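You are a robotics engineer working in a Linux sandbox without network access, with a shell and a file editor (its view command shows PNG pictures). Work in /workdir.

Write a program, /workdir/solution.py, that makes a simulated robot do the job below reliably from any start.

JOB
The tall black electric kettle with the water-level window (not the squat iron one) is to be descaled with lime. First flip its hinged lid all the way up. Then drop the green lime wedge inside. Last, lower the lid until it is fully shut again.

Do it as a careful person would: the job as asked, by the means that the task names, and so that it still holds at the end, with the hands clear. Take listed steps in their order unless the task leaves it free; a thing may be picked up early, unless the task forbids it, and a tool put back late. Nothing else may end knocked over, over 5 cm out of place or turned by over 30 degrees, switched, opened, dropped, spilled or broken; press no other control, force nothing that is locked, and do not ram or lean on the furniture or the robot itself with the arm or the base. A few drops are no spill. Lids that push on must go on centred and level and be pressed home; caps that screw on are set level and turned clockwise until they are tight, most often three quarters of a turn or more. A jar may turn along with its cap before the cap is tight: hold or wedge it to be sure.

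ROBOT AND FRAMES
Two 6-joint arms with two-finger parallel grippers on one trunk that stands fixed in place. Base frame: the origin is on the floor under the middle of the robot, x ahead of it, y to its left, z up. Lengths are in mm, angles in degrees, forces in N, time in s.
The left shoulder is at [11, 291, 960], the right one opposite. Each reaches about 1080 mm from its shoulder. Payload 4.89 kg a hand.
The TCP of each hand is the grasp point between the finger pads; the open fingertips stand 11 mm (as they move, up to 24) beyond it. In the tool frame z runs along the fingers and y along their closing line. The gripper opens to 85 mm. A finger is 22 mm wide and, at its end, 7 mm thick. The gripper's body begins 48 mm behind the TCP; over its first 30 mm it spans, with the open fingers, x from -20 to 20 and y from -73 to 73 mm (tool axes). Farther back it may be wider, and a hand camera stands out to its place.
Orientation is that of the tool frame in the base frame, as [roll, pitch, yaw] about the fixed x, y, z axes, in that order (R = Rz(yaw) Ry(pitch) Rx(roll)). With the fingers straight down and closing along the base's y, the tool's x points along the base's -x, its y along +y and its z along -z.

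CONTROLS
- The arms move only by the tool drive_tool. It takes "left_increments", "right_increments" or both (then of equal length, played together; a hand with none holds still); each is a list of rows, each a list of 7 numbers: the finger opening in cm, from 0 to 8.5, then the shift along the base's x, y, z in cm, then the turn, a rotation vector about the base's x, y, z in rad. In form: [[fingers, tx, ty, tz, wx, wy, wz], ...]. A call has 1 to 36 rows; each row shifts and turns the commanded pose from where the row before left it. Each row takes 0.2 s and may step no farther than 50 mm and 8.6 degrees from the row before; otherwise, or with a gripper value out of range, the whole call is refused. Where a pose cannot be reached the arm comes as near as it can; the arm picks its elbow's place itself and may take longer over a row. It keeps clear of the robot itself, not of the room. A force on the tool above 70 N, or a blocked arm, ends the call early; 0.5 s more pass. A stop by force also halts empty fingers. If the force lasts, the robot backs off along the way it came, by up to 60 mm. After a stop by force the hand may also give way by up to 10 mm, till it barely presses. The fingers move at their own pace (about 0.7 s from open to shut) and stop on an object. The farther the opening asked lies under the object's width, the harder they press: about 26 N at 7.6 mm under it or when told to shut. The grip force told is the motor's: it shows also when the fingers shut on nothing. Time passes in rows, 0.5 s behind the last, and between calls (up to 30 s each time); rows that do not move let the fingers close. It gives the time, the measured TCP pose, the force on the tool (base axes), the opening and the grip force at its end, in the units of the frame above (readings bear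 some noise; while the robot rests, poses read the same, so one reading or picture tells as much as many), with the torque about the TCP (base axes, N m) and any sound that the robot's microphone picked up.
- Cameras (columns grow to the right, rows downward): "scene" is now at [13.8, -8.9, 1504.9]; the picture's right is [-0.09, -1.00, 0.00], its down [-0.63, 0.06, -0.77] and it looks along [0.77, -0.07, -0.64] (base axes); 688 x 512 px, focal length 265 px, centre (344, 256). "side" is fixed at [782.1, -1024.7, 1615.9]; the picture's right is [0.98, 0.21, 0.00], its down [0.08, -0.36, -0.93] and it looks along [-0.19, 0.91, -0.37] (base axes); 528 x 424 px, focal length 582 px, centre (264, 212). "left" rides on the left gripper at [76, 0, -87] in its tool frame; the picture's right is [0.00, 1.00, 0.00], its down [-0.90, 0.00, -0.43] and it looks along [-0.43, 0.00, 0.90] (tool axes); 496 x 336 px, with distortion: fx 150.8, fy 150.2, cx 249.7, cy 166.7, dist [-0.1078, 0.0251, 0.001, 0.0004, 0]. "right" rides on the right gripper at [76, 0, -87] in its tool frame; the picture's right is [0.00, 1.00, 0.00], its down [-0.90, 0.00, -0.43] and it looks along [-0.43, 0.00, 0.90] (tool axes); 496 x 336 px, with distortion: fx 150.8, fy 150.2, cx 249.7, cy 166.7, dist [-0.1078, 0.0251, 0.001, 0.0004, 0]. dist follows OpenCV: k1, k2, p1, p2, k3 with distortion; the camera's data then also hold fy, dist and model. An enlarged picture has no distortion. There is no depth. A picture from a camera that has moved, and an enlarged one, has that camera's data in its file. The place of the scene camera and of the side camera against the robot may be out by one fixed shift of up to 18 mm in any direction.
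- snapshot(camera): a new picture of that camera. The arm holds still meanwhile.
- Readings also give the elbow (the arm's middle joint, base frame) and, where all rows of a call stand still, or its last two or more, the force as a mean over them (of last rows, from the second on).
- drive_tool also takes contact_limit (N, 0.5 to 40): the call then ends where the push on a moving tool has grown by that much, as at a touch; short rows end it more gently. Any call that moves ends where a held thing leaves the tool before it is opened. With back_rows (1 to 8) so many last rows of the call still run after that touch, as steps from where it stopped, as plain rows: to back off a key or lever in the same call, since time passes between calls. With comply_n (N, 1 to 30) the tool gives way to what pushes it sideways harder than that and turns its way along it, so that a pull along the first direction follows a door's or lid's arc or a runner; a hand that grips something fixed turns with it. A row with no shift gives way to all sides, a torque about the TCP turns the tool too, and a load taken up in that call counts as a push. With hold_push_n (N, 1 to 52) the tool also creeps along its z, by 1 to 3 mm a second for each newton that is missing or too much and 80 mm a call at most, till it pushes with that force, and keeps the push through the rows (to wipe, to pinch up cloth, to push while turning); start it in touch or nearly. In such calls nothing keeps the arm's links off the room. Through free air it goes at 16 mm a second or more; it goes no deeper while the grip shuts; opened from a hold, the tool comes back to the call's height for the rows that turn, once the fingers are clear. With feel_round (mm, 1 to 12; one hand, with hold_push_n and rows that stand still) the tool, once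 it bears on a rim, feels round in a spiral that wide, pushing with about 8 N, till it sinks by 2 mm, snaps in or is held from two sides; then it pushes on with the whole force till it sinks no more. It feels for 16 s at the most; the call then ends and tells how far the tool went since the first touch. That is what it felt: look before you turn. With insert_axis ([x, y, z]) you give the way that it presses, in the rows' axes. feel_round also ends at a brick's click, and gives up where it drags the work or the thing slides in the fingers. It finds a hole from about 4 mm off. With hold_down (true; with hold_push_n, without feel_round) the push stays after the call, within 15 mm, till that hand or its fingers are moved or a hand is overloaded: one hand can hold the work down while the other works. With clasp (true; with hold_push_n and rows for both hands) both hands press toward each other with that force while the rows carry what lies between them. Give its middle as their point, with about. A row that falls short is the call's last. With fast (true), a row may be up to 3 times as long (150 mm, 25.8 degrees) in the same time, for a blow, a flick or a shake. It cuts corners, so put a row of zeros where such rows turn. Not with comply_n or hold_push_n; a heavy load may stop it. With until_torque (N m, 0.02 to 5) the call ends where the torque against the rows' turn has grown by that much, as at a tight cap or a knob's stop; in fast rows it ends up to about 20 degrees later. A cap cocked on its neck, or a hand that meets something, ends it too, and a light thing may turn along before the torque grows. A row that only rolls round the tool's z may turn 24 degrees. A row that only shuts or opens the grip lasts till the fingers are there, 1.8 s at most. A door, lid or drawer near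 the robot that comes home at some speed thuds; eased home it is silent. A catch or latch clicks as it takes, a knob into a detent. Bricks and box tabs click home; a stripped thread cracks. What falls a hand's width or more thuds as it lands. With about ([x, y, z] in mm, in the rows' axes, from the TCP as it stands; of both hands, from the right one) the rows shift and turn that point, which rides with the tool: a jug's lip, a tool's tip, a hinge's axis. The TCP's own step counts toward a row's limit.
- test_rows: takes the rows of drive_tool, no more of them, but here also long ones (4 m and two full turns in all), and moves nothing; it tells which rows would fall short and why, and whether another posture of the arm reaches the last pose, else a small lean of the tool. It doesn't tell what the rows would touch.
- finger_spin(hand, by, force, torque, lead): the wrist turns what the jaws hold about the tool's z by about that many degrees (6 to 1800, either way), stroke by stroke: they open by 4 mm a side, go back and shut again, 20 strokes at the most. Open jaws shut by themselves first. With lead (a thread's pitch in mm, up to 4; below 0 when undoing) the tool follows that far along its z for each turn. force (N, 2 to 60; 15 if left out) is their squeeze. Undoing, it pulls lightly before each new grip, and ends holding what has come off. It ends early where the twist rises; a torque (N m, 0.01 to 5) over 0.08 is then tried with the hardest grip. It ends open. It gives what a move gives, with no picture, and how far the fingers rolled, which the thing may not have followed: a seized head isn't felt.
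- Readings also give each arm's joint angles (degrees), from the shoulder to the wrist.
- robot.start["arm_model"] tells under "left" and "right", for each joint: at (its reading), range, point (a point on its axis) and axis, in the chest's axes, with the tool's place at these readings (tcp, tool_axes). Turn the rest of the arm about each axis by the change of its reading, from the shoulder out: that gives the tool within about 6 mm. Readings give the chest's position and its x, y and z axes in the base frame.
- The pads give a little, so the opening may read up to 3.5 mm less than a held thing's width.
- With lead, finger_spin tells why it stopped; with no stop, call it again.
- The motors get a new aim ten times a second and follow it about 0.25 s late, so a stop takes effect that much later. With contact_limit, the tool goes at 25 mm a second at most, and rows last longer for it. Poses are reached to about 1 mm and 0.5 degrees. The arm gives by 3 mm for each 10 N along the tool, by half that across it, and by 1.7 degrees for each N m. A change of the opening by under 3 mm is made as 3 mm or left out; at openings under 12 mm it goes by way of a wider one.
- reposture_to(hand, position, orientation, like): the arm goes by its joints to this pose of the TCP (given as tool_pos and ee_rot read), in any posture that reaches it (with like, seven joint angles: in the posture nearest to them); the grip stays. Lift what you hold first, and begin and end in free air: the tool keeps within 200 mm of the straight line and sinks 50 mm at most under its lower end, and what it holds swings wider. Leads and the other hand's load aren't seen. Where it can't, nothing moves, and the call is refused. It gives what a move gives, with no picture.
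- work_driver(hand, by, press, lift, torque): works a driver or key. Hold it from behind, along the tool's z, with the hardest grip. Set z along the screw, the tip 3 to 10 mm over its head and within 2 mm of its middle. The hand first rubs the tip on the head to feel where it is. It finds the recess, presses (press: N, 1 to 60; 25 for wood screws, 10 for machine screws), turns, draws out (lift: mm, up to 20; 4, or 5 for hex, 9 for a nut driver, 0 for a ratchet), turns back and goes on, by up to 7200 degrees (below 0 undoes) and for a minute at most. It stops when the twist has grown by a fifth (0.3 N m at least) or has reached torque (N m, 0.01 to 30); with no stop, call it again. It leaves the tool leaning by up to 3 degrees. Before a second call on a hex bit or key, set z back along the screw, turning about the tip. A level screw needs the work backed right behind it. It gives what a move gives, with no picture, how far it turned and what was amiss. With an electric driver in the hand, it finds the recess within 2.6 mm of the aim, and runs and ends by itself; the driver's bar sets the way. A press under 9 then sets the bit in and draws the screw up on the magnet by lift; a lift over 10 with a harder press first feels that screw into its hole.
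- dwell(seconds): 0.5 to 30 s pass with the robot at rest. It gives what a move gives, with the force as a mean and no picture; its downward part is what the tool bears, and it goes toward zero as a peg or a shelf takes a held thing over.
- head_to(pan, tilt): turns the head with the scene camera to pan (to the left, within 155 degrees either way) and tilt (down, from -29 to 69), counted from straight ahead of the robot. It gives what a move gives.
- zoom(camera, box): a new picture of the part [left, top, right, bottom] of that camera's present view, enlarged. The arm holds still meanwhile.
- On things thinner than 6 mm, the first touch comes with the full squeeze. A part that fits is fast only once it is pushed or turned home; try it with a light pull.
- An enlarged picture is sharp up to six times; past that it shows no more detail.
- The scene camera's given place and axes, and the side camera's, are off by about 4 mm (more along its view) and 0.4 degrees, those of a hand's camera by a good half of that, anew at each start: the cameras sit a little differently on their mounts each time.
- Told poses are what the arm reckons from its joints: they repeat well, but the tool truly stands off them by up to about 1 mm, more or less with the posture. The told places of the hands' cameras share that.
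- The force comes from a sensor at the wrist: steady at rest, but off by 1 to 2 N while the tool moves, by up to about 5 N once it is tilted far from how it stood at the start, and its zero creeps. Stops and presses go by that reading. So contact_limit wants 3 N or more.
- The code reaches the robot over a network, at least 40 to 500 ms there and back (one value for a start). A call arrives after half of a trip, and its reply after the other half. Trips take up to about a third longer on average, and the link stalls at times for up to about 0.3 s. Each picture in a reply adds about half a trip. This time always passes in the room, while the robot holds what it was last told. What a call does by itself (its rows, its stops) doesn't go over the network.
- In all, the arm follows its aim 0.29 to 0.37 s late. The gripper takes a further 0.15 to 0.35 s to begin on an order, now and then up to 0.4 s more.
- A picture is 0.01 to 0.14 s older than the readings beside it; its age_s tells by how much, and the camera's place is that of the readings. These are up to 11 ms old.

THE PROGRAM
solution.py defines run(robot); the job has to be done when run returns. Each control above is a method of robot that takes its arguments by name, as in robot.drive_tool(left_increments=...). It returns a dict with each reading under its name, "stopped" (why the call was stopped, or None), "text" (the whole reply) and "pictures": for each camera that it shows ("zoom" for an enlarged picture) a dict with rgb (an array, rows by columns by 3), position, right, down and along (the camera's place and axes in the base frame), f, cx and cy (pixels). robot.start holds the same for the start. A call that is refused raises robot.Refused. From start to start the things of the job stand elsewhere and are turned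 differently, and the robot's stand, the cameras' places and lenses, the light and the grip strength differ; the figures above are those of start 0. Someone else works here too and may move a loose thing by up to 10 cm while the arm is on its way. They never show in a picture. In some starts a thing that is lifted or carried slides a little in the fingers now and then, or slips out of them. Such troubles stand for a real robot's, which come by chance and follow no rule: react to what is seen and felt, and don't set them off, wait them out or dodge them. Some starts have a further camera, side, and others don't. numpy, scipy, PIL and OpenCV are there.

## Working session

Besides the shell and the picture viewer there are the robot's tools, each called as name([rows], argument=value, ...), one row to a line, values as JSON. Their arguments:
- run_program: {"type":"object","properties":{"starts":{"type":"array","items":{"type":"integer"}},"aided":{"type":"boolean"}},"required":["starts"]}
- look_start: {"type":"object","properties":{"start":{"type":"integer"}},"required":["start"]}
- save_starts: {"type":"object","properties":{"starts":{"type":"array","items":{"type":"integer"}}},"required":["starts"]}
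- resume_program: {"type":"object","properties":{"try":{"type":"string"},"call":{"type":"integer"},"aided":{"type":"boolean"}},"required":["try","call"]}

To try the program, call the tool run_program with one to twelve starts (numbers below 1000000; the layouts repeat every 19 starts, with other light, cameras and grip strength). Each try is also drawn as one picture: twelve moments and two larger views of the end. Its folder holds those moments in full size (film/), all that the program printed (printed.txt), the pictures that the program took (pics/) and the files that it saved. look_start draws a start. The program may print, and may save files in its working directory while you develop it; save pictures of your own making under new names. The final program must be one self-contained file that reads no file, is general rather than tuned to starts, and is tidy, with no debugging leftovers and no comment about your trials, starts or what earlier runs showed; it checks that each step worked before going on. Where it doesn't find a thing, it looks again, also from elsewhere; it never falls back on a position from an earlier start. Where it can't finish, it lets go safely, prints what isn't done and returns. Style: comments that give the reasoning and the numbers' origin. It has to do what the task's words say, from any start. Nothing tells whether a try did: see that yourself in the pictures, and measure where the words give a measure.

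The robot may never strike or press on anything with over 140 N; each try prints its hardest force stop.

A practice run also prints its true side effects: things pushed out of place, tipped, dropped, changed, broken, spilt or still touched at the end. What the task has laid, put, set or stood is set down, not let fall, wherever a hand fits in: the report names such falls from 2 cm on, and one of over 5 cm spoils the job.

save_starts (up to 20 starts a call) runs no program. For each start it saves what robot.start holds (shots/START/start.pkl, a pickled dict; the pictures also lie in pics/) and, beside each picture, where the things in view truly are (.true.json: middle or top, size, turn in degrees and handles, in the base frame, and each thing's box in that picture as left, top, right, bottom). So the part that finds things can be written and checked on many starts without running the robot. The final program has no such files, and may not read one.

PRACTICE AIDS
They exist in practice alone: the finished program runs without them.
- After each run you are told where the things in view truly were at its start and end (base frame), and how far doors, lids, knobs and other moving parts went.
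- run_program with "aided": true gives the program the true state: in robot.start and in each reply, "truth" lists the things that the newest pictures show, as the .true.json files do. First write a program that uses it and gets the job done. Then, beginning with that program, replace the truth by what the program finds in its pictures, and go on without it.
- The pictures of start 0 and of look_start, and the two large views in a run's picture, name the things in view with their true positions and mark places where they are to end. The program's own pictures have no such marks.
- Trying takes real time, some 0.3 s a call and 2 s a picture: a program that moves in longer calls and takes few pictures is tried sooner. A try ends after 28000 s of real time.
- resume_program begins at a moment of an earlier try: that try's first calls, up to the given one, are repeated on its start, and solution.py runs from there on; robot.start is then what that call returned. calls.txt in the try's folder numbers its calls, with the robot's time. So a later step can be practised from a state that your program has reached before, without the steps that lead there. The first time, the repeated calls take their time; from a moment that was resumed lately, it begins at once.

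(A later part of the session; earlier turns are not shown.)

```bash
cd /workdir; ls; wc -l src/*; cat build.sh; cat src/a_head.py src/b_shapes.py
```

```text
build.sh
dev
pics
runs
shots
solution.py
src
start0
   45 src/a_head.py
   70 src/b_shapes.py
  211 src/c_vision.py
  299 src/d_room.py
  369 src/e_job.py
  994 total
#!/bin/bash
cd /workdir; cat src/a_head.py src/b_shapes.py src/c_vision.py src/d_room.py src/e_job.py > dev/prog.py; cp dev/prog.py solution.py
for f in "$@"; do cat dev/$f.py >> solution.py; done
python3 -c "import ast;ast.parse(open('solution.py').read())"; wc -l solution.py
"""Descale the electric kettle: flip its lid up, drop the lime wedge in, shut the lid.

The lid's catch holds more than the kettle weighs, so one hand presses on the spout while the
other takes the lid's knob and swings it about the hinge. The first hand then fetches the wedge
and lets it go in the kettle's mouth, and the second lowers the lid and presses it home.

Things are found by fitting their known shapes to the pictures. Lengths are in mm, angles in
degrees and forces in N; places are in the base frame unless a comment names another.
"""
import collections
import itertools

import cv2
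import numpy as np
from scipy import ndimage, optimize
from scipy.spatial import cKDTree
from scipy.spatial.transform import Rotation

X, Y, UP = np.eye(3)


class Trouble(Exception):
    """A step did not work out; the text says what was seen or felt."""


def turn(axis, degrees):
    return Rotation.from_rotvec(np.asarray(axis, float) * np.radians(degrees)).as_matrix()


def rotvec(matrix):
    return Rotation.from_matrix(matrix).as_rotvec()


def norm(vectors):
    return np.linalg.norm(vectors, axis=-1)


def pointing(yaw, pitch):
    """The tool's axes with the fingers `pitch` below level, heading `yaw`, closing level.

    The hand's camera is then underneath, which keeps the last joint near the middle of its range.
    """
    return turn(UP, yaw) @ turn(Y, pitch + 90)


# ---------------------------------------------------------------------------------------- shapes
# The kettle's own frame has its origin on the worktop under its axis, x along the hinge and y
# toward the spout. Its sizes were triangulated from close pictures of the hand cameras.
RIM = 211.0                             # height of the rim
HINGE = np.array([0.0, -61.0, 215.0])
KNOB = np.array([0.0, 14.0, 238.0])     # middle of the knob's head, lid shut
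KNOB_WIDTH = 24.0
LID_UP = 82.0                           # where the lid meets its stop
WINDOW_BEARING = 165.0                  # of the water-level window, from x
LIME = np.array([27.0, 26.0, 26.0])     # half axes of the whole fruit
SECTOR = 72.0                           # the wedge is a fifth of it


def ring(radius, z, y=0.0, n=40):
    a = np.linspace(0, 2 * np.pi, n, endpoint=False)
    return np.c_[radius * np.cos(a), y + radius * np.sin(a), np.full(n, z)]


def tube(a, b, radius):
    """A rod with round ends."""
    ball = np.vstack([ring(radius * np.cos(e), radius * np.sin(e), n=12)
                      for e in np.radians(range(-75, 76, 30))])
    return np.vstack([ball + a, ball + b])


def body_radius(z):
    return np.interp(z, [16, RIM], [79.5, 59])


def lid_parts(angle):
    """The domed lid, cut off straight at the spout, and its knob, swung up by `angle`."""
    dome = np.vstack([ring(59, 213), ring(57, 217), ring(40, 222), ring(15, 225)])
    dome[:, 1] = np.minimum(dome[:, 1], 42)
    knob = np.vstack([ring(r, z, KNOB[1], 16) for r, z in ((9, 231), (12, 234), (12, 240), (8, 243))])
    return [(part - HINGE) @ turn(X, angle).T + HINGE for part in (dome, knob)]


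def kettle_parts(lid=0.0):
    """Convex point sets whose union is the kettle on its base."""
    base = np.vstack([ring(89, 0), ring(89, 24)])
    body = np.vstack([ring(body_radius(z), z) for z in (16, RIM)])
    spout = np.array([[-8, 79, RIM], [8, 79, RIM], [-30, 52, RIM], [30, 52, RIM], [0, 62, 182]])
    switch = np.array(list(itertools.product((90, 126), (-12, 12), (35, 39)))) @ turn(UP, 210).T
    grip = np.array([[0, y, z] for y, z in ((-62, 194), (-97, 197), (-112, 193), (-123, 177),
                                            (-128, 84), (-120, 67), (-106, 59), (-76, 52))])
    handle = [tube(a, b, 11) for a, b in zip(grip, grip[1:])]
    return [base, body, spout, switch, *handle, *lid_parts(lid)]


def window_line(offset=0.0):
    """Points up the middle of the water-level window, or `offset` to one side of it."""
    z = np.linspace(60, 145, 12)
    r = body_radius(z) + 1.5
    a = np.radians(WINDOW_BEARING) + offset / r
    return np.c_[r * np.cos(a), r * np.sin(a), z]


def wedge_points(on_skin):
    """The wedge about its middle on the worktop, long in x: on a cut face, or rocking on its skin."""
    a, b = np.meshgrid(np.radians(np.linspace(0, 180, 25)), np.radians(np.linspace(0, SECTOR, 9)))
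    points = np.c_[np.cos(a).ravel(), (np.sin(a) * np.cos(b)).ravel(), (np.sin(a) * np.sin(b)).ravel()]
    points = points * LIME @ turn(X, 270 - SECTOR / 2 if on_skin else 0).T
    return points - [0, (points[:, 1].min() + points[:, 1].max()) / 2, points[:, 2].min()]


def placed(points, pose):
    """Points of a thing's own frame in the base frame; a pose is (x, y, z, yaw)."""
    return np.asarray(points, float) @ turn(UP, pose[3]).T + pose[:3]
```

```bash
cd /workdir; cat src/c_vision.py
```

```text
# ---------------------------------------------------------------------------------------- seeing
WORKTOP = 915.0     # the standard height; only the first guess, the fit and a touch correct it
SEARCHED = (350, 1100, -600, 600)   # x and y limits of what the arms could reach on a worktop


def project(picture, points):
    """Pixel places of base-frame points."""
    d = np.asarray(points, float) - picture["position"]
    depth = np.maximum(d @ picture["along"], 1.0)
    x, y = d @ picture["right"] / depth, d @ picture["down"] / depth
    scale = picture["f"]
    if picture.get("dist") is not None:
        r2 = x * x + y * y
        scale = scale * (1 + picture["dist"][0] * r2 + picture["dist"][1] * r2 * r2)
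    return np.stack([picture["cx"] + scale * x, picture["cy"] + scale * y], axis=-1)


def sample(image, pixels, outside=None):
    return ndimage.map_coordinates(image, [pixels[..., 1], pixels[..., 0]], order=1,
                                   mode="nearest" if outside is None else "constant",
                                   cval=outside or 0.0)


def log_grey(picture, blur):
    """Log brightness: differences in it are ratios, whatever the light. The 12 damps the grain."""
    return cv2.GaussianBlur(np.log(picture["rgb"].mean(axis=2, dtype=np.float32) + 12), (0, 0), blur)


def pixels_per_mm(picture, point):
    return picture["f"] / ((point - picture["position"]) @ picture["along"])


def outline(parts, pose, picture, spacing=4.0):
    """Points (own frame) on the outline that the parts' union shows, with its outward normals."""
    hulls, found = [], []
    for part in parts:
        pixels = project(picture, placed(part, pose))
        order = cv2.convexHull(pixels.astype(np.float32), returnPoints=False).ravel()
        corners = pixels[order]
        edges = np.roll(corners, -1, axis=0) - corners
        normals = np.c_[edges[:, 1], -edges[:, 0]] / np.maximum(norm(edges), 1e-9)[:, None]
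        hulls.append((normals, (normals * corners).sum(axis=1)))
        loop = part[np.r_[order, order[0]]]
        run = np.r_[0, np.cumsum(norm(edges))]
        at = np.arange(0, run[-1], spacing * pixels_per_mm(picture, pose[:3] + 120 * UP))
        found.append((np.column_stack([np.interp(at, run, c) for c in loop.T]),
                      normals[np.searchsorted(run, at, side="right") - 1]))
    points, normals = (np.vstack(each) for each in zip(*found))
    beyond = project(picture, placed(points, pose)) + 2 * normals
    hidden = np.any([(beyond @ n.T < limit).all(axis=1) for n, limit in hulls], axis=0)
    return points[~hidden], normals[~hidden]


def edge_meter(parts, pose, picture, blur):
    """A function of the pose: how well (-1 to 1) the outline of these dark parts lies on edges.

    `blur` (mm) sets how far off an edge still counts. A step of a quarter in brightness counts
    almost as much as a larger one, so that glare and the bright worktop don't outvote the rest.
    """
    points, normals = outline(parts, pose, picture)
    width = max(0.8, blur * pixels_per_mm(picture, pose[:3] + 120 * UP))
    grey = log_grey(picture, width)

    def meter(at):
        pixels = project(picture, placed(points, at))
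        step = sample(grey, pixels + width * normals) - sample(grey, pixels - width * normals)
        return np.mean(step / (np.abs(step) + 0.25))
    return meter


def window_meter(picture, pose, blur):
    """A function of the pose: how much the window's pale stripe stands out from the black wall."""
    grey = log_grey(picture, max(0.7, blur * pixels_per_mm(picture, pose[:3] + 120 * UP)))
    lines = np.array([window_line(offset) for offset in (0, -18, 18)])

    def meter(at):
        middle, left, right = sample(grey, project(picture, placed(lines, at)))
        return np.mean(middle - np.maximum(left, right))
    return meter


def faces_window(picture, pose):
    middle = placed(window_line()[6], pose)
    outward = turn(UP, pose[3] + WINDOW_BEARING) @ X
    sight = (picture["position"] - middle) * [1, 1, 0]
    return outward @ sight > 0.5 * norm(sight)


def fit_kettle(pictures, pose, lid=0.0, free=(0, 1, 2, 3), blurs=(8, 4, 2, 1)):
    """Refine the pose's `free` entries from coarse to fine. Gives the pose and its edge score."""
    pose, free, parts = np.array(pose, float), list(free), kettle_parts(lid)
    for blur in blurs:
        edges = [edge_meter(parts, pose, picture, blur) for picture in pictures]
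        windows = [window_meter(picture, pose, max(blur, 3)) for picture in pictures
                   if faces_window(picture, pose)]

        def misfit(values):
            pose[free] = values
            return -sum(m(pose) for m in edges) - 0.1 * sum(m(pose) for m in windows)
        simplex = pose[free] + 1.5 * blur * np.eye(len(free) + 1, len(free), -1)
        pose[free] = optimize.minimize(misfit, pose[free], method="Nelder-Mead", options={
            "initial_simplex": simplex, "xatol": 0.1, "fatol": 1e-4}).x
    return pose, np.mean([m(pose) for m in edges])


def tall_dark_places(picture, count=3):
    """Places on the worktop where something kettle-sized is dark with bright worktop round its foot."""
    grey = log_grey(picture, 1.0)
    x, y = np.meshgrid(np.arange(*SEARCHED[:2], 10.0), np.arange(*SEARCHED[2:], 10.0))
    feet = np.stack([x, y, np.full_like(x, WORKTOP)], axis=-1)
    away = (feet - picture["position"]) * [1, 1, 0]
    away /= norm(away)[..., None]
    across = np.cross(UP, away)

    def seen(spots):
        return np.array([sample(grey, project(picture, feet + a * away + b * across + z * UP))
                         for a, b, z in spots])
    # The upper quartile, so that the whole shape has to be dark but for the window and glints.
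    inside = np.percentile(seen([(0, b, z) for b in (-50, -25, 0, 25, 50) for z in (-30, 20, 80, 140, 200)]),
                           75, axis=0)
    around = [seen(spots).mean(axis=0) for spots in (
        [(-110, b, 0) for b in (-40, 0, 40)],
        [(0, 100, z) for z in (-30, 20, 70)], [(0, -100, z) for z in (-30, 20, 70)])]
    score = (np.min(around, axis=0) + np.mean(around, axis=0)) / 2 - inside
    peaks = (score == ndimage.maximum_filter(score, 15)) & (score > 0.3)
    return feet[peaks][np.argsort(-score[peaks])[:count]]


def is_kettle(pictures, pose, score):
    """The right kettle scores 0.35 or more on its edges, other dark things under 0.25.

    Its window is nearly twice as bright as its wall, and is sought a little to either side.
    """
    windows = [window_meter(picture, pose, 3) for picture in pictures if faces_window(picture, pose)]
    return score > 0.25 and all(max(meter(pose + [0, 0, 0, yaw]) for yaw in range(-12, 13, 2)) > 0.2
                                for meter in windows)


def guess_kettle(picture, foot):
    """The pose in which the kettle's outline best explains the dark thing at `foot`."""
    pose, _ = fit_kettle([picture], [*foot, 0], free=(0, 1), blurs=(12, 6))
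    parts, poses = kettle_parts(), [np.r_[pose[:3], yaw] for yaw in range(-180, 180, 10)]
    pose = max(poses, key=lambda p: edge_meter(parts, p, picture, 5)(p))
    return fit_kettle([picture], pose, free=(0, 1, 3), blurs=(6, 3, 1.5))


def lid_angle(pictures, pose):
    """The lid's angle at which the kettle's outline fits best."""
    return max(np.linspace(0, LID_UP, 21), key=lambda angle: sum(
        edge_meter(kettle_parts(angle), pose, picture, 2)(pose) for picture in pictures))


def dark_places(picture, top):
    """Places (x, y) where the pale worktop is hidden by something under half as bright."""
    x, y = np.meshgrid(np.arange(*SEARCHED[:2], 10.0), np.arange(*SEARCHED[2:], 10.0))
    places = np.c_[x.ravel(), y.ravel(), np.full(x.size, top)]
    grey = sample(log_grey(picture, 1.0), project(picture, places))
    return places[grey < np.percentile(grey, 65) - 0.8, :2]


def lime_green(picture):
    """A mask of the lime's colour. Pale, nearly grey pixels give the colour of the light.

    Against that, peel and flesh have 10 % or more of green over red and 40 % or more over blue;
    wood and brass are redder, and dark green paint is bluer.
    """
    rgb = cv2.GaussianBlur(picture["rgb"].astype(np.float32), (0, 0), 0.7)
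    tint = np.log((rgb[..., 1:2] + 8) / (rgb[..., ::2] + 8))
    grey = rgb.mean(axis=2)
    pale = (grey >= np.median(grey)) & (rgb.max(axis=2) < 250) & (np.abs(tint).max(axis=2) < 0.3)
    if pale.any():
        tint -= np.median(tint[pale], axis=0)
    return (tint[..., 0] > 0.04) & (tint[..., 1] > 0.25)


Wedge = collections.namedtuple("Wedge", "pose on_skin misfit")


def fit_wedge(picture, pixels, place):
    """The wedge, lying near `place`, whose outline best matches these pixels; misfit in mm."""
    around = ring(1, 0, n=24)[:, :2].T
    seen, scale = (pixels @ around).max(axis=0), pixels_per_mm(picture, place)

    def errors(values, shape):
        shown = project(picture, placed(shape, [*values[:2], place[2], values[2]]))
        error = ((shown @ around).max(axis=0) - seen) / scale
        return error - 0.6 * error.mean()   # blur and glare shrink the patch all round
    fits = []
    for on_skin, yaw in itertools.product((False, True), range(0, 360, 60)):
        fit = optimize.least_squares(errors, [*place[:2], yaw], args=(wedge_points(on_skin),), ftol=1e-3)
        fits.append(Wedge(np.insert(fit.x, 2, place[2]), on_skin, np.sqrt(np.mean(fit.fun ** 2))))
    return min(fits, key=lambda wedge: wedge.misfit)


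def find_wedge(picture, top, tolerance):
    """The green patch on the worktop that is most like the wedge in size and shape, or None."""
    labels, _ = ndimage.label(ndimage.binary_closing(lime_green(picture)))
    wedges = []
    for label in np.flatnonzero(np.bincount(labels.ravel())[1:] >= 12) + 1:
        pixels = np.argwhere(labels == label)[:, ::-1].astype(float)
        u, v = (pixels.mean(axis=0) - [picture["cx"], picture["cy"]]) / picture["f"]
        sight = picture["along"] + u * picture["right"] + v * picture["down"]
        if sight[2] > -0.2:
            continue
        place = picture["position"] + sight * (top + 10 - picture["position"][2]) / sight[2] - 10 * UP
        area = len(pixels) / pixels_per_mm(picture, place) ** 2      # the whole wedge: 500 to 1500
        if 200 < area < 2500 and SEARCHED[0] < place[0] < SEARCHED[1] and SEARCHED[2] < place[1] < SEARCHED[3]:
            wedges.append(fit_wedge(picture, pixels, place))
    return min((w for w in wedges if w.misfit < tolerance), key=lambda w: w.misfit, default=None)
```

```bash
cd /workdir; cat src/d_room.py
```

```text
# ------------------------------------------------------------------------------------------ room
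Pose = collections.namedtuple("Pose", "position axes")


def shifted(pose, by):
    return Pose(pose.position + by, pose.axes)


class Kettle:
    """Where the kettle is, and hand poses laid out for a spout that points to the robot's left.

    With the spout to the right they are mirrored, so that -x is always the robot's side.
    """

    def __init__(self, pose, lid=0.0):
        self.pose, self.lid = np.array(pose, float), lid
        self.side = 1 if np.cos(np.radians(pose[3])) > 0 else -1

    @property
    def top(self):
        """The worktop's height."""
        return self.pose[2]

    def at(self, point):
        return placed(np.multiply(point, [self.side, 1, 1]), self.pose)

    def hand(self, point, heading, pitch, grip=(0, 0, 0)):
        """The pose that brings the tool's point `grip` to the kettle's `point`."""
        axes = pointing(self.pose[3] + (heading if self.side > 0 else 180 - heading), pitch)
        return Pose(self.at(point) - axes @ grip, axes)

    def swung(self, pose, angle, twist=None):
        """A pose carried about the hinge by `angle`; its axes turn by `twist`, if that is given."""
        axis, hinge = turn(UP, self.pose[3]) @ X, self.at(HINGE)
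        return Pose(hinge + turn(axis, angle) @ (pose.position - hinge),
                    turn(axis, angle if twist is None else twist) @ pose.axes)

    def bearing(self, position):
        """The angle above level at which a place lies from the hinge."""
        _, y, z = (position - self.at(HINGE)) @ turn(UP, self.pose[3])
        return np.degrees(np.arctan2(z, y))


class Room:
    """What the arms must keep clear of: the kettle, the wall cupboard, and other things nearby."""

    def __init__(self, kettle, clutter):
        # The kettle stands at the back of the worktop, under wall cupboards. Triangulated, their
        # underside is 478 above the worktop and their door knobs reach 75 before the kettle's axis.
        self.cupboard = np.array([kettle.pose[0] - 75, kettle.top + 475])
        self.clutter = cKDTree(np.vstack([clutter, kettle.pose[:2]]))
        self.update(kettle)

    def update(self, kettle):
        wall = [ring(body_radius(z), z) for z in np.arange(20, RIM, 10)]
        self.kettle = cKDTree(placed(np.vstack(kettle_parts(kettle.lid) + wall), kettle.pose))
        self.top = kettle.top

    def clearance(self, balls):
        """The least gap between these balls (x, y, z, radius) and the kettle or the cupboard."""
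        cupboard = norm(np.maximum(self.cupboard - balls[:, [0, 2]], 0))
        return np.min(np.minimum(cupboard, self.kettle.query(balls[:, :3])[0]) - balls[:, 3])

    def crowding(self, balls):
        """How far the balls reach over the clutter. Its height is unknown; jars stand up to 200."""
        low = balls[balls[:, 2] - balls[:, 3] < self.top + 200]
        return np.max(low[:, 3] + 10 - self.clutter.query(low[:, :2])[0], initial=0)


# ------------------------------------------------------------------------------------------ arms
JOINTS = [0, 1, 3, 4, 5, 6]         # the third of the seven readings is no joint
ELBOW_UP = [15, 20, 75, 110, 90, 0]  # the posture that every pose is solved from, so that none flips
ROW_STEP, ROW_TURN = 40.0, 8.0      # a row may go 50 mm and 8.6 degrees
TOUCH = 4.0                         # the force reading wanders by up to 2 N while the tool moves
MARGIN = 20.0                       # kept from things on the way, where both ends have as much


def fingertip(gap):
    """How far the fingertips stand beyond the TCP; they swing forward as they close."""
    return np.interp(gap, [0, 20, 50, 85], [24, 23.7, 20.9, 11])


def hand_balls(gap):
    """The hand as balls (x, y, z, radius) in the tool frame: fingers, knuckles, body, camera."""
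    finger = [(gap / 2 + 4, fingertip(gap) - 12, 12), (gap / 2 + 12, -20, 15),
              (38 + gap / 7, -58, 22), (42, -85, 24)]
    return np.array([[0, side * y, z, r] for y, z, r in finger for side in (-1, 1)]
                    + [[0, 0, z, 40] for z in (-100, -135, -170, -205)]
                    + [[80, 0, -99, 23], [50, 0, -105, 16], [-44, 0, -102, 25], [0, 0, -242, 55]])


class Body:
    """The robot with its latest readings and the sounds heard so far."""

    def __init__(self, robot):
        self.robot, self.readings, self.sounds = robot, robot.start, []
        self.room = None
        self.left, self.right = self.arms = Arm(self, "left"), Arm(self, "right")

    def note(self, reply):
        self.readings = reply
        self.sounds += [line for line in reply["text"].splitlines() if line.startswith("heard")]
        return reply["stopped"]

    def heard(self, sound):
        return any(sound in line for line in self.sounds)

    def picture(self, camera):
        return self.robot.snapshot(camera=camera)["pictures"][camera]

    def enlarged(self, picture, camera, points):
        """A new, enlarged picture of the part of `picture` that shows these points."""
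        pixels, size = project(picture, points), picture["rgb"].shape[1::-1]
        low, high = np.clip([pixels.min(axis=0) - 8, pixels.max(axis=0) + 8], 0, size)
        if min(high - low) < 16:
            return picture
        return self.robot.zoom(camera=camera, box=[int(v) for v in (*low, *high)])["pictures"]["zoom"]


class Arm:
    """One arm: its kinematics, checked moves through free air, and moves that feel their way."""

    def __init__(self, body, side):
        self.body, self.side = body, side
        model, chest = body.robot.start["arm_model"][side], np.array(body.readings["chest position"])
        self.zero, self.limits, self.spins, self.pivots = (
            np.array(model[key])[JOINTS] for key in ("at", "range", "axis", "point"))
        self.pivots += chest
        self.tool = Pose(model["tcp"] + chest, np.array(model["tool_axes"]).T)
        self.aim = self.pose    # the commanded pose; under load the arm lags it by about 0.6 mm per N
        self.opening = 85.0     # the commanded gap
        self.way_out = None     # while the hand is at its work: the step back, in the tool frame

    def read(self, name):
        return np.array(self.body.readings[f"{self.side}_{name}"])

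    @property
    def pose(self):
        return Pose(self.read("tool_pos"), Rotation.from_euler("xyz", self.read("ee_rot"), True).as_matrix())

    @property
    def joints(self):
        return self.read("joint angles")[JOINTS]

    @property
    def gap(self):
        return float(self.read("finger_gap"))

    @property
    def squeeze(self):
        return float(self.read("finger_force"))

    @property
    def force(self):
        return self.read("wrist_force")

    def chain(self, joints):
        """The tool's pose, and a point on and the direction of each joint's axis."""
        turns = Rotation.from_rotvec(self.spins * np.radians(joints - self.zero)[:, None]).as_matrix()
        axes, shift, pivots, spins = np.eye(3), np.zeros(3), [], []
        for pivot, spin, own in zip(self.pivots, self.spins, turns):
            pivots.append(axes @ pivot + shift)
            spins.append(axes @ spin)
            axes = axes @ own
            shift = pivots[-1] - axes @ pivot
        return Pose(axes @ self.tool.position + shift, axes @ self.tool.axes), np.array(pivots), np.array(spins)

    def solve(self, pose):
        """Joint angles for a pose by damped least squares, or None if it is out of easy reach."""
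        def off(joints):
            return rotvec(pose.axes @ self.chain(joints)[0].axes.T)
        joints = min((np.r_[ELBOW_UP[:5], roll] for roll in np.arange(-180.0, 180, 45)), key=lambda j: norm(off(j)))
        for _ in range(60):
            now, pivots, spins = self.chain(joints)
            error = np.r_[pose.position - now.position, 300 * rotvec(pose.axes @ now.axes.T)]   # 300 mm to the radian
            if norm(error) < 0.3:
                joints[5] = (joints[5] + 180) % 360 - 180
                free = np.minimum(joints - self.limits[:, 0], self.limits[:, 1] - joints).min() > 8
                # A straight elbow or wrist is singular: the robot could leave it either way.
                return joints if free and joints[2] > 15 and 12 < joints[4] < 168 else None
            jacobian = np.vstack([np.cross(spins, now.position - pivots).T, 300 * spins.T])
            step = np.linalg.solve(jacobian.T @ jacobian + 100 * np.eye(6), jacobian.T @ error)
            joints += np.degrees(step * min(1, 0.3 / np.abs(step).max()))
        return None

    def balls(self, joints, gap=None):
        """Hand, what it holds, wrist and forearm as balls (x, y, z, radius) in the base frame."""
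        pose, pivots, _ = self.chain(joints)
        hand = hand_balls(self.gap if gap is None else gap)
        if self.holds():
            hand = np.vstack([hand, [0, 0, 15, 28]])
        links = np.vstack([np.linspace(pivots[2], pivots[3], 7), pivots[4]])
        return np.vstack([np.c_[hand[:, :3] @ pose.axes.T + pose.position, hand[:, 3]],
                          np.c_[links, np.full(len(links), 55)]])

    def clearance(self, balls):
        """The least gap between these balls and the room or the other arm."""
        other = next(arm for arm in self.body.arms if arm is not self)
        theirs = other.balls(other.joints)
        gap = np.min(norm(balls[:, None, :3] - theirs[:, :3]) - balls[:, 3:] - theirs[:, 3])
        return min(gap, self.body.room.clearance(balls)) if self.body.room else gap

    def holds(self):
        """Whether the fingers press on something. Shut on nothing they press too, but with no gap."""
        return self.squeeze > 2 and self.gap > 6

    def drive(self, rows, **options):
        """Play rows of (shift, turn); gives the reason if they were cut short."""
        rows = [[self.opening / 10, *(np.asarray(shift) / 10).tolist(), *np.asarray(spin, float).tolist()]
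                for shift, spin in rows]
        for first in range(0, len(rows), 36):
            stopped = self.body.note(self.body.robot.drive_tool(
                **{f"{self.side}_increments": rows[first:first + 36]}, **options))
            if stopped:
                self.aim = self.pose
                return stopped
        return None

    def follow(self, poses, step=ROW_STEP, **options):
        """Lead the commanded pose straight from each of these poses to the next."""
        rows = []
        for pose in poses:
            shift, spin = pose.position - self.aim.position, rotvec(pose.axes @ self.aim.axes.T)
            count = int(max(norm(shift) / step, np.degrees(norm(spin)) / ROW_TURN)) + 1
            rows += [(shift / count, spin / count)] * count
            self.aim = pose
        return self.drive(rows, **options)

    def move(self, *poses, step=ROW_STEP):
        """As follow, where nothing ought to stop the hand."""
        stopped = self.follow(poses, step)
        if stopped:
            raise Trouble(stopped)

    def fingers(self, opening):
        self.opening = opening
        self.drive([(np.zeros(3), np.zeros(3))])

    def route(self, goal, gap=None):
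        """Joint angles along a clear way to the goal: direct, or else over the nearest detour."""
        ends = self.joints, self.solve(goal)
        if ends[1] is None:
            raise Trouble(f"the {self.side} hand cannot reach {goal.position.round()}")
        # Things on the worktop, the stove's grates among them, are passed 40 above it.
        floor = self.body.room.top + 40 if self.body.room else WORKTOP

        def gaps(joints):
            balls = self.balls(joints, gap)
            return np.array([self.clearance(balls), np.min(balls[:, 2] - balls[:, 3]) - floor])
        needed = np.min([gaps(ends[0]), gaps(ends[1]), [MARGIN, 0]], axis=0) - 3
        if gaps(ends[1])[0] < 0:
            raise Trouble(f"no room for the {self.side} hand at {goal.position.round()}")
        bases = [self.chain(joints)[0] for joints in np.linspace(*ends, 3)]
        offsets = sorted(itertools.product((0, -80, -160), (0, 80, -80, 160, -160), (0, 80, 160)), key=norm)
        for offset, base in itertools.product(offsets, bases):
            via = self.solve(shifted(base, offset)) if any(offset) else np.mean(ends, axis=0)
            if via is not None:
                way = np.vstack([np.linspace(a, b, int(np.abs(b - a).max() / 3) + 2)[1:]
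                                 for a, b in ((ends[0], via), (via, ends[1]))])
                if all((gaps(joints) >= needed).all() for joints in way):
                    return way
        raise Trouble(f"no clear way for the {self.side} hand to {goal.position.round()}")

    def travel(self, goal, opening=None):
        """Go to a pose through free air, and set the fingers on the way."""
        way = self.route(goal, max(self.gap, opening or 0))
        self.aim = self.pose
        self.opening = self.opening if opening is None else opening
        stride = 1 if self.holds() else 2       # half the speed with a load
        self.move(*[self.chain(joints)[0] for joints in way[stride - 1:-1:stride]], goal)
        if norm(self.pose.position - goal.position) > 8:
            raise Trouble(f"the {self.side} hand fell short of {goal.position.round()}")

    def approach(self, goal, back, beyond=0.0):
        """From about `back` off the goal, go up to `beyond` past it or till the hand touches.

        Gives how far past the goal the hand came to rest.
        """
        forward = -np.asarray(back) / norm(back)
        self.aim, self.way_out = self.pose, goal.axes.T @ back
        self.follow([shifted(goal, back), shifted(goal, beyond * forward)], step=4, contact_limit=TOUCH)
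        return (self.pose.position - goal.position) @ forward

    def relax(self):
        """Take the load off the hand by commanding the pose that the load has bent it to."""
        if norm(self.pose.position - self.aim.position) > 1.5:
            self.follow([self.pose], step=3)

    def withdraw(self, opening=None):
        """Take the load off the hand, set its fingers, and go back the way it came in."""
        if self.way_out is None:
            return
        self.relax()
        if opening is not None:
            self.fingers(opening)
        way_out, self.way_out = self.pose.axes @ self.way_out, None
        self.move(shifted(self.aim, way_out), step=10)
```

```bash
cd /workdir; cat src/e_job.py
```

```text
# ------------------------------------------------------------------------------------------- job
SPOUT = np.array([0.0, 70.0, RIM])      # where the spout's lip is pressed, clear of the lid
MOUTH = np.array([0.0, 5.0, RIM - 6])   # where the wedge is let go: in the mouth, off the lid
OPENING = 48.0                          # about 10 mm to spare on each side of knob or wedge
HOVER = 70.0                            # the hand looks at the wedge from this far back
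HARDEST = 45.0                          # a catch takes 40 N at the most


class Job:
    def __init__(self, robot):
        self.body = Body(robot)
        self.kettle = self.lid_hand = self.free_hand = None
        self.head_error = np.zeros(3)   # of the head camera, against the hands' cameras
        self.may_be_inside = False      # the wedge was last seen over the kettle's mouth

    # -- looking
    def park(self, *arms):
        """Hands straight down beside the shoulders, out of the head camera's view of the work."""
        for arm in arms or self.body.arms:
            side = 1 if arm.side == "left" else -1
            arm.travel(Pose(np.array([350.0, side * 400, WORKTOP + 305]), pointing(0, 90)))

    def head_pictures(self):
        """Pictures of the worktop: straight ahead first, then to either side."""
        for pan in (0, 25, -25):
            self.body.note(self.body.robot.head_to(pan=pan, tilt=38))
            yield self.body.picture("scene")

    def view(self, arm):
        """A pose whose camera, 320 from the kettle's axis, sees all of it below the fingers."""
        heading = 10 if arm is self.lid_hand else -55
        return self.kettle.hand(turn(UP, heading) @ [-205, 0, 300], heading, 30)

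    def survey(self, *arms, free=(0, 1)):
        """Fit the kettle to the hands' pictures, and follow it if it stands elsewhere than thought.

        Gives the pictures. Changes under 6 mm are within a single camera's error and are left out,
        unless the height and yaw are sought as well.
        """
        for _ in range(3):
            for arm in arms:
                arm.travel(self.view(arm), opening=None if arm.holds() else 85)
            extent = placed(np.vstack(kettle_parts() + lid_parts(LID_UP)), self.kettle.pose)
            pictures = [self.body.enlarged(self.body.picture(arm.side), arm.side, extent) for arm in arms]
            starts = [self.kettle.pose + [dx, dy, 0, 0] for dx, dy in sorted(
                itertools.product((0, -60, 60), repeat=2), key=norm)]
            fits = (fit_kettle(pictures, start, self.kettle.lid, free) for start in starts)
            pose = next((pose for pose, score in fits if is_kettle(pictures, pose, score)), None)
            if pose is None:
                raise Trouble("the hands' cameras do not show the kettle")
            moved = norm(pose[:3] - self.kettle.pose[:3])
            if moved > 6 or len(free) == 4:
                self.kettle.pose = pose
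                self.body.room.update(self.kettle)
            if moved < 15:
                return pictures
        raise Trouble("the kettle's place does not settle")

    def look_at_lid(self):
        """The lid's angle as seen. It replaces the angle as felt only where the two are far apart."""
        seen = lid_angle(self.survey(self.lid_hand, self.free_hand), self.kettle.pose)
        if abs(seen - self.kettle.lid) > 10:
            self.note_lid(seen)
        return seen

    def note_lid(self, angle):
        self.kettle.lid = float(np.clip(angle, 0, LID_UP))
        self.body.room.update(self.kettle)

    def find_kettle(self):
        self.park()
        for picture in self.head_pictures():
            for foot in tall_dark_places(picture):
                extent = foot + np.array(list(itertools.product((-150, 150), (-170, 170), (0, 250))))
                close = self.body.enlarged(picture, "scene", extent)
                pose, score = guess_kettle(close, foot)
                if is_kettle([close], pose, score):
                    return self.take_stock(pose, dark_places(picture, pose[2]))
        raise Trouble("no tall black kettle with a window is in sight")

    def take_stock(self, pose, clutter):
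        """Share the work between the hands, and better the head camera's estimate with theirs."""
        self.kettle = Kettle(pose)
        self.free_hand, self.lid_hand = self.body.arms[::self.kettle.side]
        self.body.room = Room(self.kettle, clutter)
        self.survey(self.lid_hand, self.free_hand, free=(0, 1, 2, 3))
        self.head_error = (pose[:3] - self.kettle.pose[:3]) * [1, 1, 0]
        self.body.room = Room(self.kettle, clutter - self.head_error[:2])
        print(f"kettle at {self.kettle.pose.round(1)}")

    def search_wedge(self):
        """The wedge's rough place: from the head, or else from the hands, which see round the kettle."""
        self.park()
        top = self.kettle.top
        for picture in self.head_pictures():
            wedge = find_wedge(picture, top, 8)
            if wedge:
                close = self.body.enlarged(picture, "scene", wedge.pose[:3] + ring(60, 10))
                wedge = find_wedge(close, top, 4)
            if wedge:
                return wedge._replace(pose=wedge.pose - np.r_[self.head_error, 0])
        for arm in (self.free_hand, self.lid_hand):
            arm.travel(self.view(arm), opening=85)
            wedge = find_wedge(self.body.picture(arm.side), top, 5)
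            self.park(arm)
            if wedge:
                return wedge
        return None

    # -- the lid
    def hold_kettle(self):
        """Set the lower edge of the shut fingertips on the spout. The touch also gives the height."""
        arm, back = self.free_hand, 20 * UP
        goal = self.kettle.hand(SPOUT, -72, 35, grip=[11, 0, fingertip(0)])
        arm.travel(shifted(goal, back), opening=0)
        lower = arm.approach(goal, back, beyond=12)
        if abs(lower) > 9:
            raise Trouble("the spout is not where it was seen")
        self.kettle.pose[2] -= lower
        print(f"spout felt {-lower:+.1f} mm from where it was seen")
        return arm.force[2]

    def press_kettle(self, unloaded, force):
        """Raise the push on the spout to `force`; the arm is a spring of 2 N per mm at the most."""
        arm = self.free_hand
        for _ in range(4):
            missing = force - (arm.force[2] - unloaded)
            if missing < 3:
                return
            arm.move(shifted(arm.aim, -min(missing / 2, 8) * UP), step=2)
        raise Trouble("the kettle gives way under the hand")

    def take_knob(self):
        """Grip the knob from the front. Gives the hand's pose as it would be with the lid shut.

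        The fingers slope by 25 degrees: so they clear the dome, and the wrist the cupboard.
        """
        arm, angle = self.lid_hand, self.kettle.lid
        shut = self.kettle.hand(KNOB + 2 * UP, 10, 25, grip=[0, 0, 8])
        goal = self.kettle.swung(shut, angle)
        back = goal.axes @ [0, 0, -65]
        arm.travel(shifted(goal, back), opening=OPENING)
        if arm.approach(goal, back) < -4:
            raise Trouble("the hand met something before the knob")
        arm.fingers(0)
        self.check_knob()
        arm.relax()
        if angle < 8:   # closing has centred the hand on the knob, more truly than the cameras could
            across = goal.axes[:, 1]
            self.kettle.pose[:3] += across * ((arm.pose.position - goal.position) @ across)
        return self.kettle.swung(arm.aim, -angle)

    def check_knob(self):
        if abs(self.lid_hand.gap - KNOB_WIDTH) > 5:
            raise Trouble(f"the knob is not in the fingers (gap {self.lid_hand.gap:.0f} mm)")

    def swing(self, grip, *angles, twist=None):
        """Lead the knob through these angles. Gives the angle that the hand truly came to."""
        arm = self.lid_hand
        arm.move(*[self.kettle.swung(grip, angle, twist) for angle in angles])
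        self.check_knob()
        reached = self.kettle.bearing(arm.pose.position) - self.kettle.bearing(grip.position)
        self.note_lid(reached)
        return reached

    def pull_catch(self, grip, unloaded):
        """Pull a little harder each time, and press the spout as much harder, till the catch yields.

        Till then the arm only bends, and the hand turns at half the rate so as not to roll off.
        """
        free = self.lid_hand.force
        for angle in np.arange(2.0, 31, 2):
            reached = self.swing(grip, angle, twist=angle / 2)
            pull = norm(self.lid_hand.force - free)
            if reached > 5 and angle - reached < 5:
                return angle
            if pull > HARDEST:
                break
            self.press_kettle(unloaded, pull + 8)
        raise Trouble("the lid's catch does not yield")

    def push_to_stop(self, grip, angle):
        """Swing up to near the stop, then on in small steps till it pushes back with 6 N."""
        arm, near = self.lid_hand, max(angle, LID_UP - 8)
        reached = self.swing(grip, *np.linspace(angle, near, int((near - angle) / 3) + 2)[1:])
        free = arm.force
        for angle in np.arange(near + 2, LID_UP + 20, 2):
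            reached = self.swing(grip, angle)
            onward = self.kettle.swung(grip, reached + 1).position - self.kettle.swung(grip, reached).position
            if (free - arm.force) @ onward / norm(onward) > 6 and reached > LID_UP - 5:
                self.note_lid(LID_UP)
                return
        raise Trouble(f"the lid's stop was not felt at {reached:.0f} degrees")

    def open_lid(self):
        if self.kettle.lid > 0 or self.lid_hand.opening != 85:
            self.look_at_lid()
        unloaded = self.hold_kettle()
        self.press_kettle(unloaded, 20)
        grip = self.take_knob()
        self.push_to_stop(grip, self.kettle.lid if self.kettle.lid > 8 else self.pull_catch(grip, unloaded))
        self.let_go()
        if self.look_at_lid() < LID_UP - 10:
            raise Trouble("the lid did not stay up")

    def shut_lid(self):
        self.look_at_lid()
        arm, grip = self.lid_hand, self.take_knob()
        self.body.sounds.clear()
        self.swing(grip, *np.linspace(self.kettle.lid, 6, int(self.kettle.lid / 3) + 2)[1:])
        free = arm.force[2]
        self.swing(grip, 4, 2, 0)
        # The lid now rests on its catch. Press 2 mm (4 N) at a time till it clicks, and once more.
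        for _ in range(20):
            clicked = self.body.heard("click")
            arm.move(shifted(arm.aim, -2 * UP), step=1)
            push = arm.force[2] - free
            if push > (15 if clicked else HARDEST):
                break
        else:
            raise Trouble("the lid does not bear on the kettle")
        print(f"lid pressed with {push:.0f} N, {'a' if self.body.heard('click') else 'no'} click")
        self.note_lid(0)
        self.let_go()
        if self.look_at_lid() > 10:
            raise Trouble("the lid is not shut")

    # -- the wedge
    def wedge_grip(self, wedge, avoid):
        """The best pose for taking the wedge across its width, fingertips on the worktop.

        Upright is best. A lean along the wedge costs the grip little, one across it more.
        """
        arm, options = self.free_hand, []
        for flip, along, across in itertools.product((0, 180), (0, -15, 15, -30, 30), (0, -12, 12)):
            axes = turn(UP, wedge.pose[3] + flip) @ turn(X, across) @ pointing(0, 90 + along)
            corners = np.array([[x, y, fingertip(OPENING)] for x in (-11, 11)
                                for y in (-OPENING / 2 - 7, OPENING / 2 + 7)]) @ axes.T
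            goal = Pose(wedge.pose[:3] - np.r_[corners[:, :2].mean(axis=0), corners[:, 2].min()], axes)
            ends = [arm.solve(pose) for pose in (goal, shifted(goal, axes @ [0, 0, -HOVER]))]
            if any(joints is None for joints in ends) or any(norm(rotvec(axes @ a.T)) < 0.15 for a in avoid):
                continue
            balls = np.vstack([arm.balls(joints, OPENING) for joints in np.linspace(*ends, 4)])
            clearance = arm.clearance(balls)
            if clearance > 3:
                cost = (abs(along) + 2.5 * abs(across) + 3 * max(0, MARGIN - clearance)
                        + 0.7 * self.body.room.crowding(balls) + 0.1 * abs(ends[0][5] - arm.joints[5]))
                options.append((cost, goal))
        if not options:
            raise Trouble("the wedge lies where the hand has no room")
        return min(options, key=lambda option: option[0])[1]

    def pick_wedge(self, wedge):
        """Hover, look and correct till the wedge lies between the fingers; then go down and take it."""
        arm, avoid = self.free_hand, []
        for _ in range(8):
            goal = self.wedge_grip(wedge, avoid)
            back = goal.axes @ [0, 0, -HOVER]
            arm.travel(shifted(goal, back), OPENING)
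            before, wedge = wedge, find_wedge(self.body.picture(arm.side), self.kettle.top, 4)
            if wedge is None:
                raise Trouble("the wedge is no longer under the hand")
            turned = (wedge.pose[3] - before.pose[3] + 90) % 180 - 90
            if norm(wedge.pose[:2] - before.pose[:2]) > 3 or abs(turned) > 8:
                continue
            if arm.approach(goal, back, beyond=8) < -5:
                avoid.append(goal.axes)
                arm.withdraw()
                continue
            # The tips come forward as they close; they are to end 1 mm above the worktop.
            arm.move(shifted(arm.aim, (fingertip(20) - fingertip(OPENING) + 1) * UP))
            arm.fingers(33)
            self.pinch()
            arm.withdraw()
            return self.check_wedge()
        raise Trouble("the hand does not get down round the wedge")

    def pinch(self):
        """Close till the wedge is just firmly held: the full 26 N would crush it.

        The fingers' least step is 3 mm, and each such step adds about 6 N.
        """
        arm = self.free_hand
        while arm.squeeze < 9:
            if arm.gap < 14:
                raise Trouble("the fingers closed on nothing")
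            arm.fingers(arm.opening - 3)
            self.body.note(self.body.robot.dwell(seconds=0.5))

    def sees_wedge_in_hand(self):
        arm = self.free_hand
        picture, pose = self.body.picture(arm.side), arm.pose
        between = np.array(list(itertools.product(range(-30, 31, 3), range(-6, 7, 3), [12])))
        pixels = project(picture, between @ pose.axes.T + pose.position)
        return sample(lime_green(picture).astype(float), pixels).mean() > 0.1

    def check_wedge(self):
        """See that the wedge is still there, and close up if it has slid to a thinner part."""
        if not (self.free_hand.holds() and self.sees_wedge_in_hand()):
            raise Trouble("the wedge is not in the fingers")
        self.pinch()

    def carry_wedge(self):
        """Low over the worktop to the kettle's foot, where a slip does no harm; then up and in."""
        arm = self.free_hand
        arm.travel(self.kettle.hand([-140, 125, 75], -45, 90))
        self.survey(arm)
        self.check_wedge()
        goal, back = self.kettle.hand(MOUTH, -45, 42, grip=[0, 0, 12]), 50 * UP
        self.may_be_inside = True
        arm.travel(shifted(goal, back))
        if arm.approach(goal, back) < -10 and arm.holds():
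            raise Trouble("the wedge met something over the kettle's mouth")
        arm.withdraw(opening=44)

    def drop_wedge(self):
        """The water hides the wedge: it is inside once it has gone from the hand over the mouth
        and lies nowhere on the worktop."""
        for _ in range(2):
            wedge = self.search_wedge()
            if wedge is None and self.may_be_inside:
                return
            if wedge is None:
                raise Trouble("the wedge is nowhere in sight")
            self.may_be_inside = False
            self.pick_wedge(wedge)
            self.carry_wedge()
        raise Trouble("the wedge did not land in the kettle")

    # -- ending a step
    def let_go(self):
        """Free both hands without a jerk; a wedge that is still held is set down before the kettle."""
        if self.kettle is None:
            return
        self.lid_hand.withdraw(opening=OPENING)
        arm = self.free_hand
        arm.withdraw()
        if arm.holds():
            goal, back = self.kettle.hand([-160, 110, 0], -45, 90, grip=[0, 0, fingertip(20)]), HOVER * UP
            arm.travel(shifted(goal, back))
            arm.approach(goal, back, beyond=8)
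            arm.withdraw(opening=OPENING)


def attempt(job, name, step, tries):
    """Try a step; after each setback the hands are freed, and the step looks afresh."""
    for _ in range(tries):
        try:
            step()
            print(f"done: {name}")
            return True
        except (Trouble, job.body.robot.Refused) as trouble:
            print(f"{name}: {trouble}")
        try:
            job.let_go()
        except (Trouble, job.body.robot.Refused) as trouble:
            print(f"letting go: {trouble}")
    return False


def run(robot):
    job = Job(robot)
    steps = [("find the kettle", job.find_kettle, 2), ("flip the lid up", job.open_lid, 4),
             ("drop the wedge in", job.drop_wedge, 8), ("shut the lid", job.shut_lid, 4)]
    while steps and attempt(job, *steps[0]):
        steps.pop(0)
    attempt(job, "clear the hands", job.park, 2)
    if steps:
        print("NOT DONE:", "; ".join(name for name, _, _ in steps))
```

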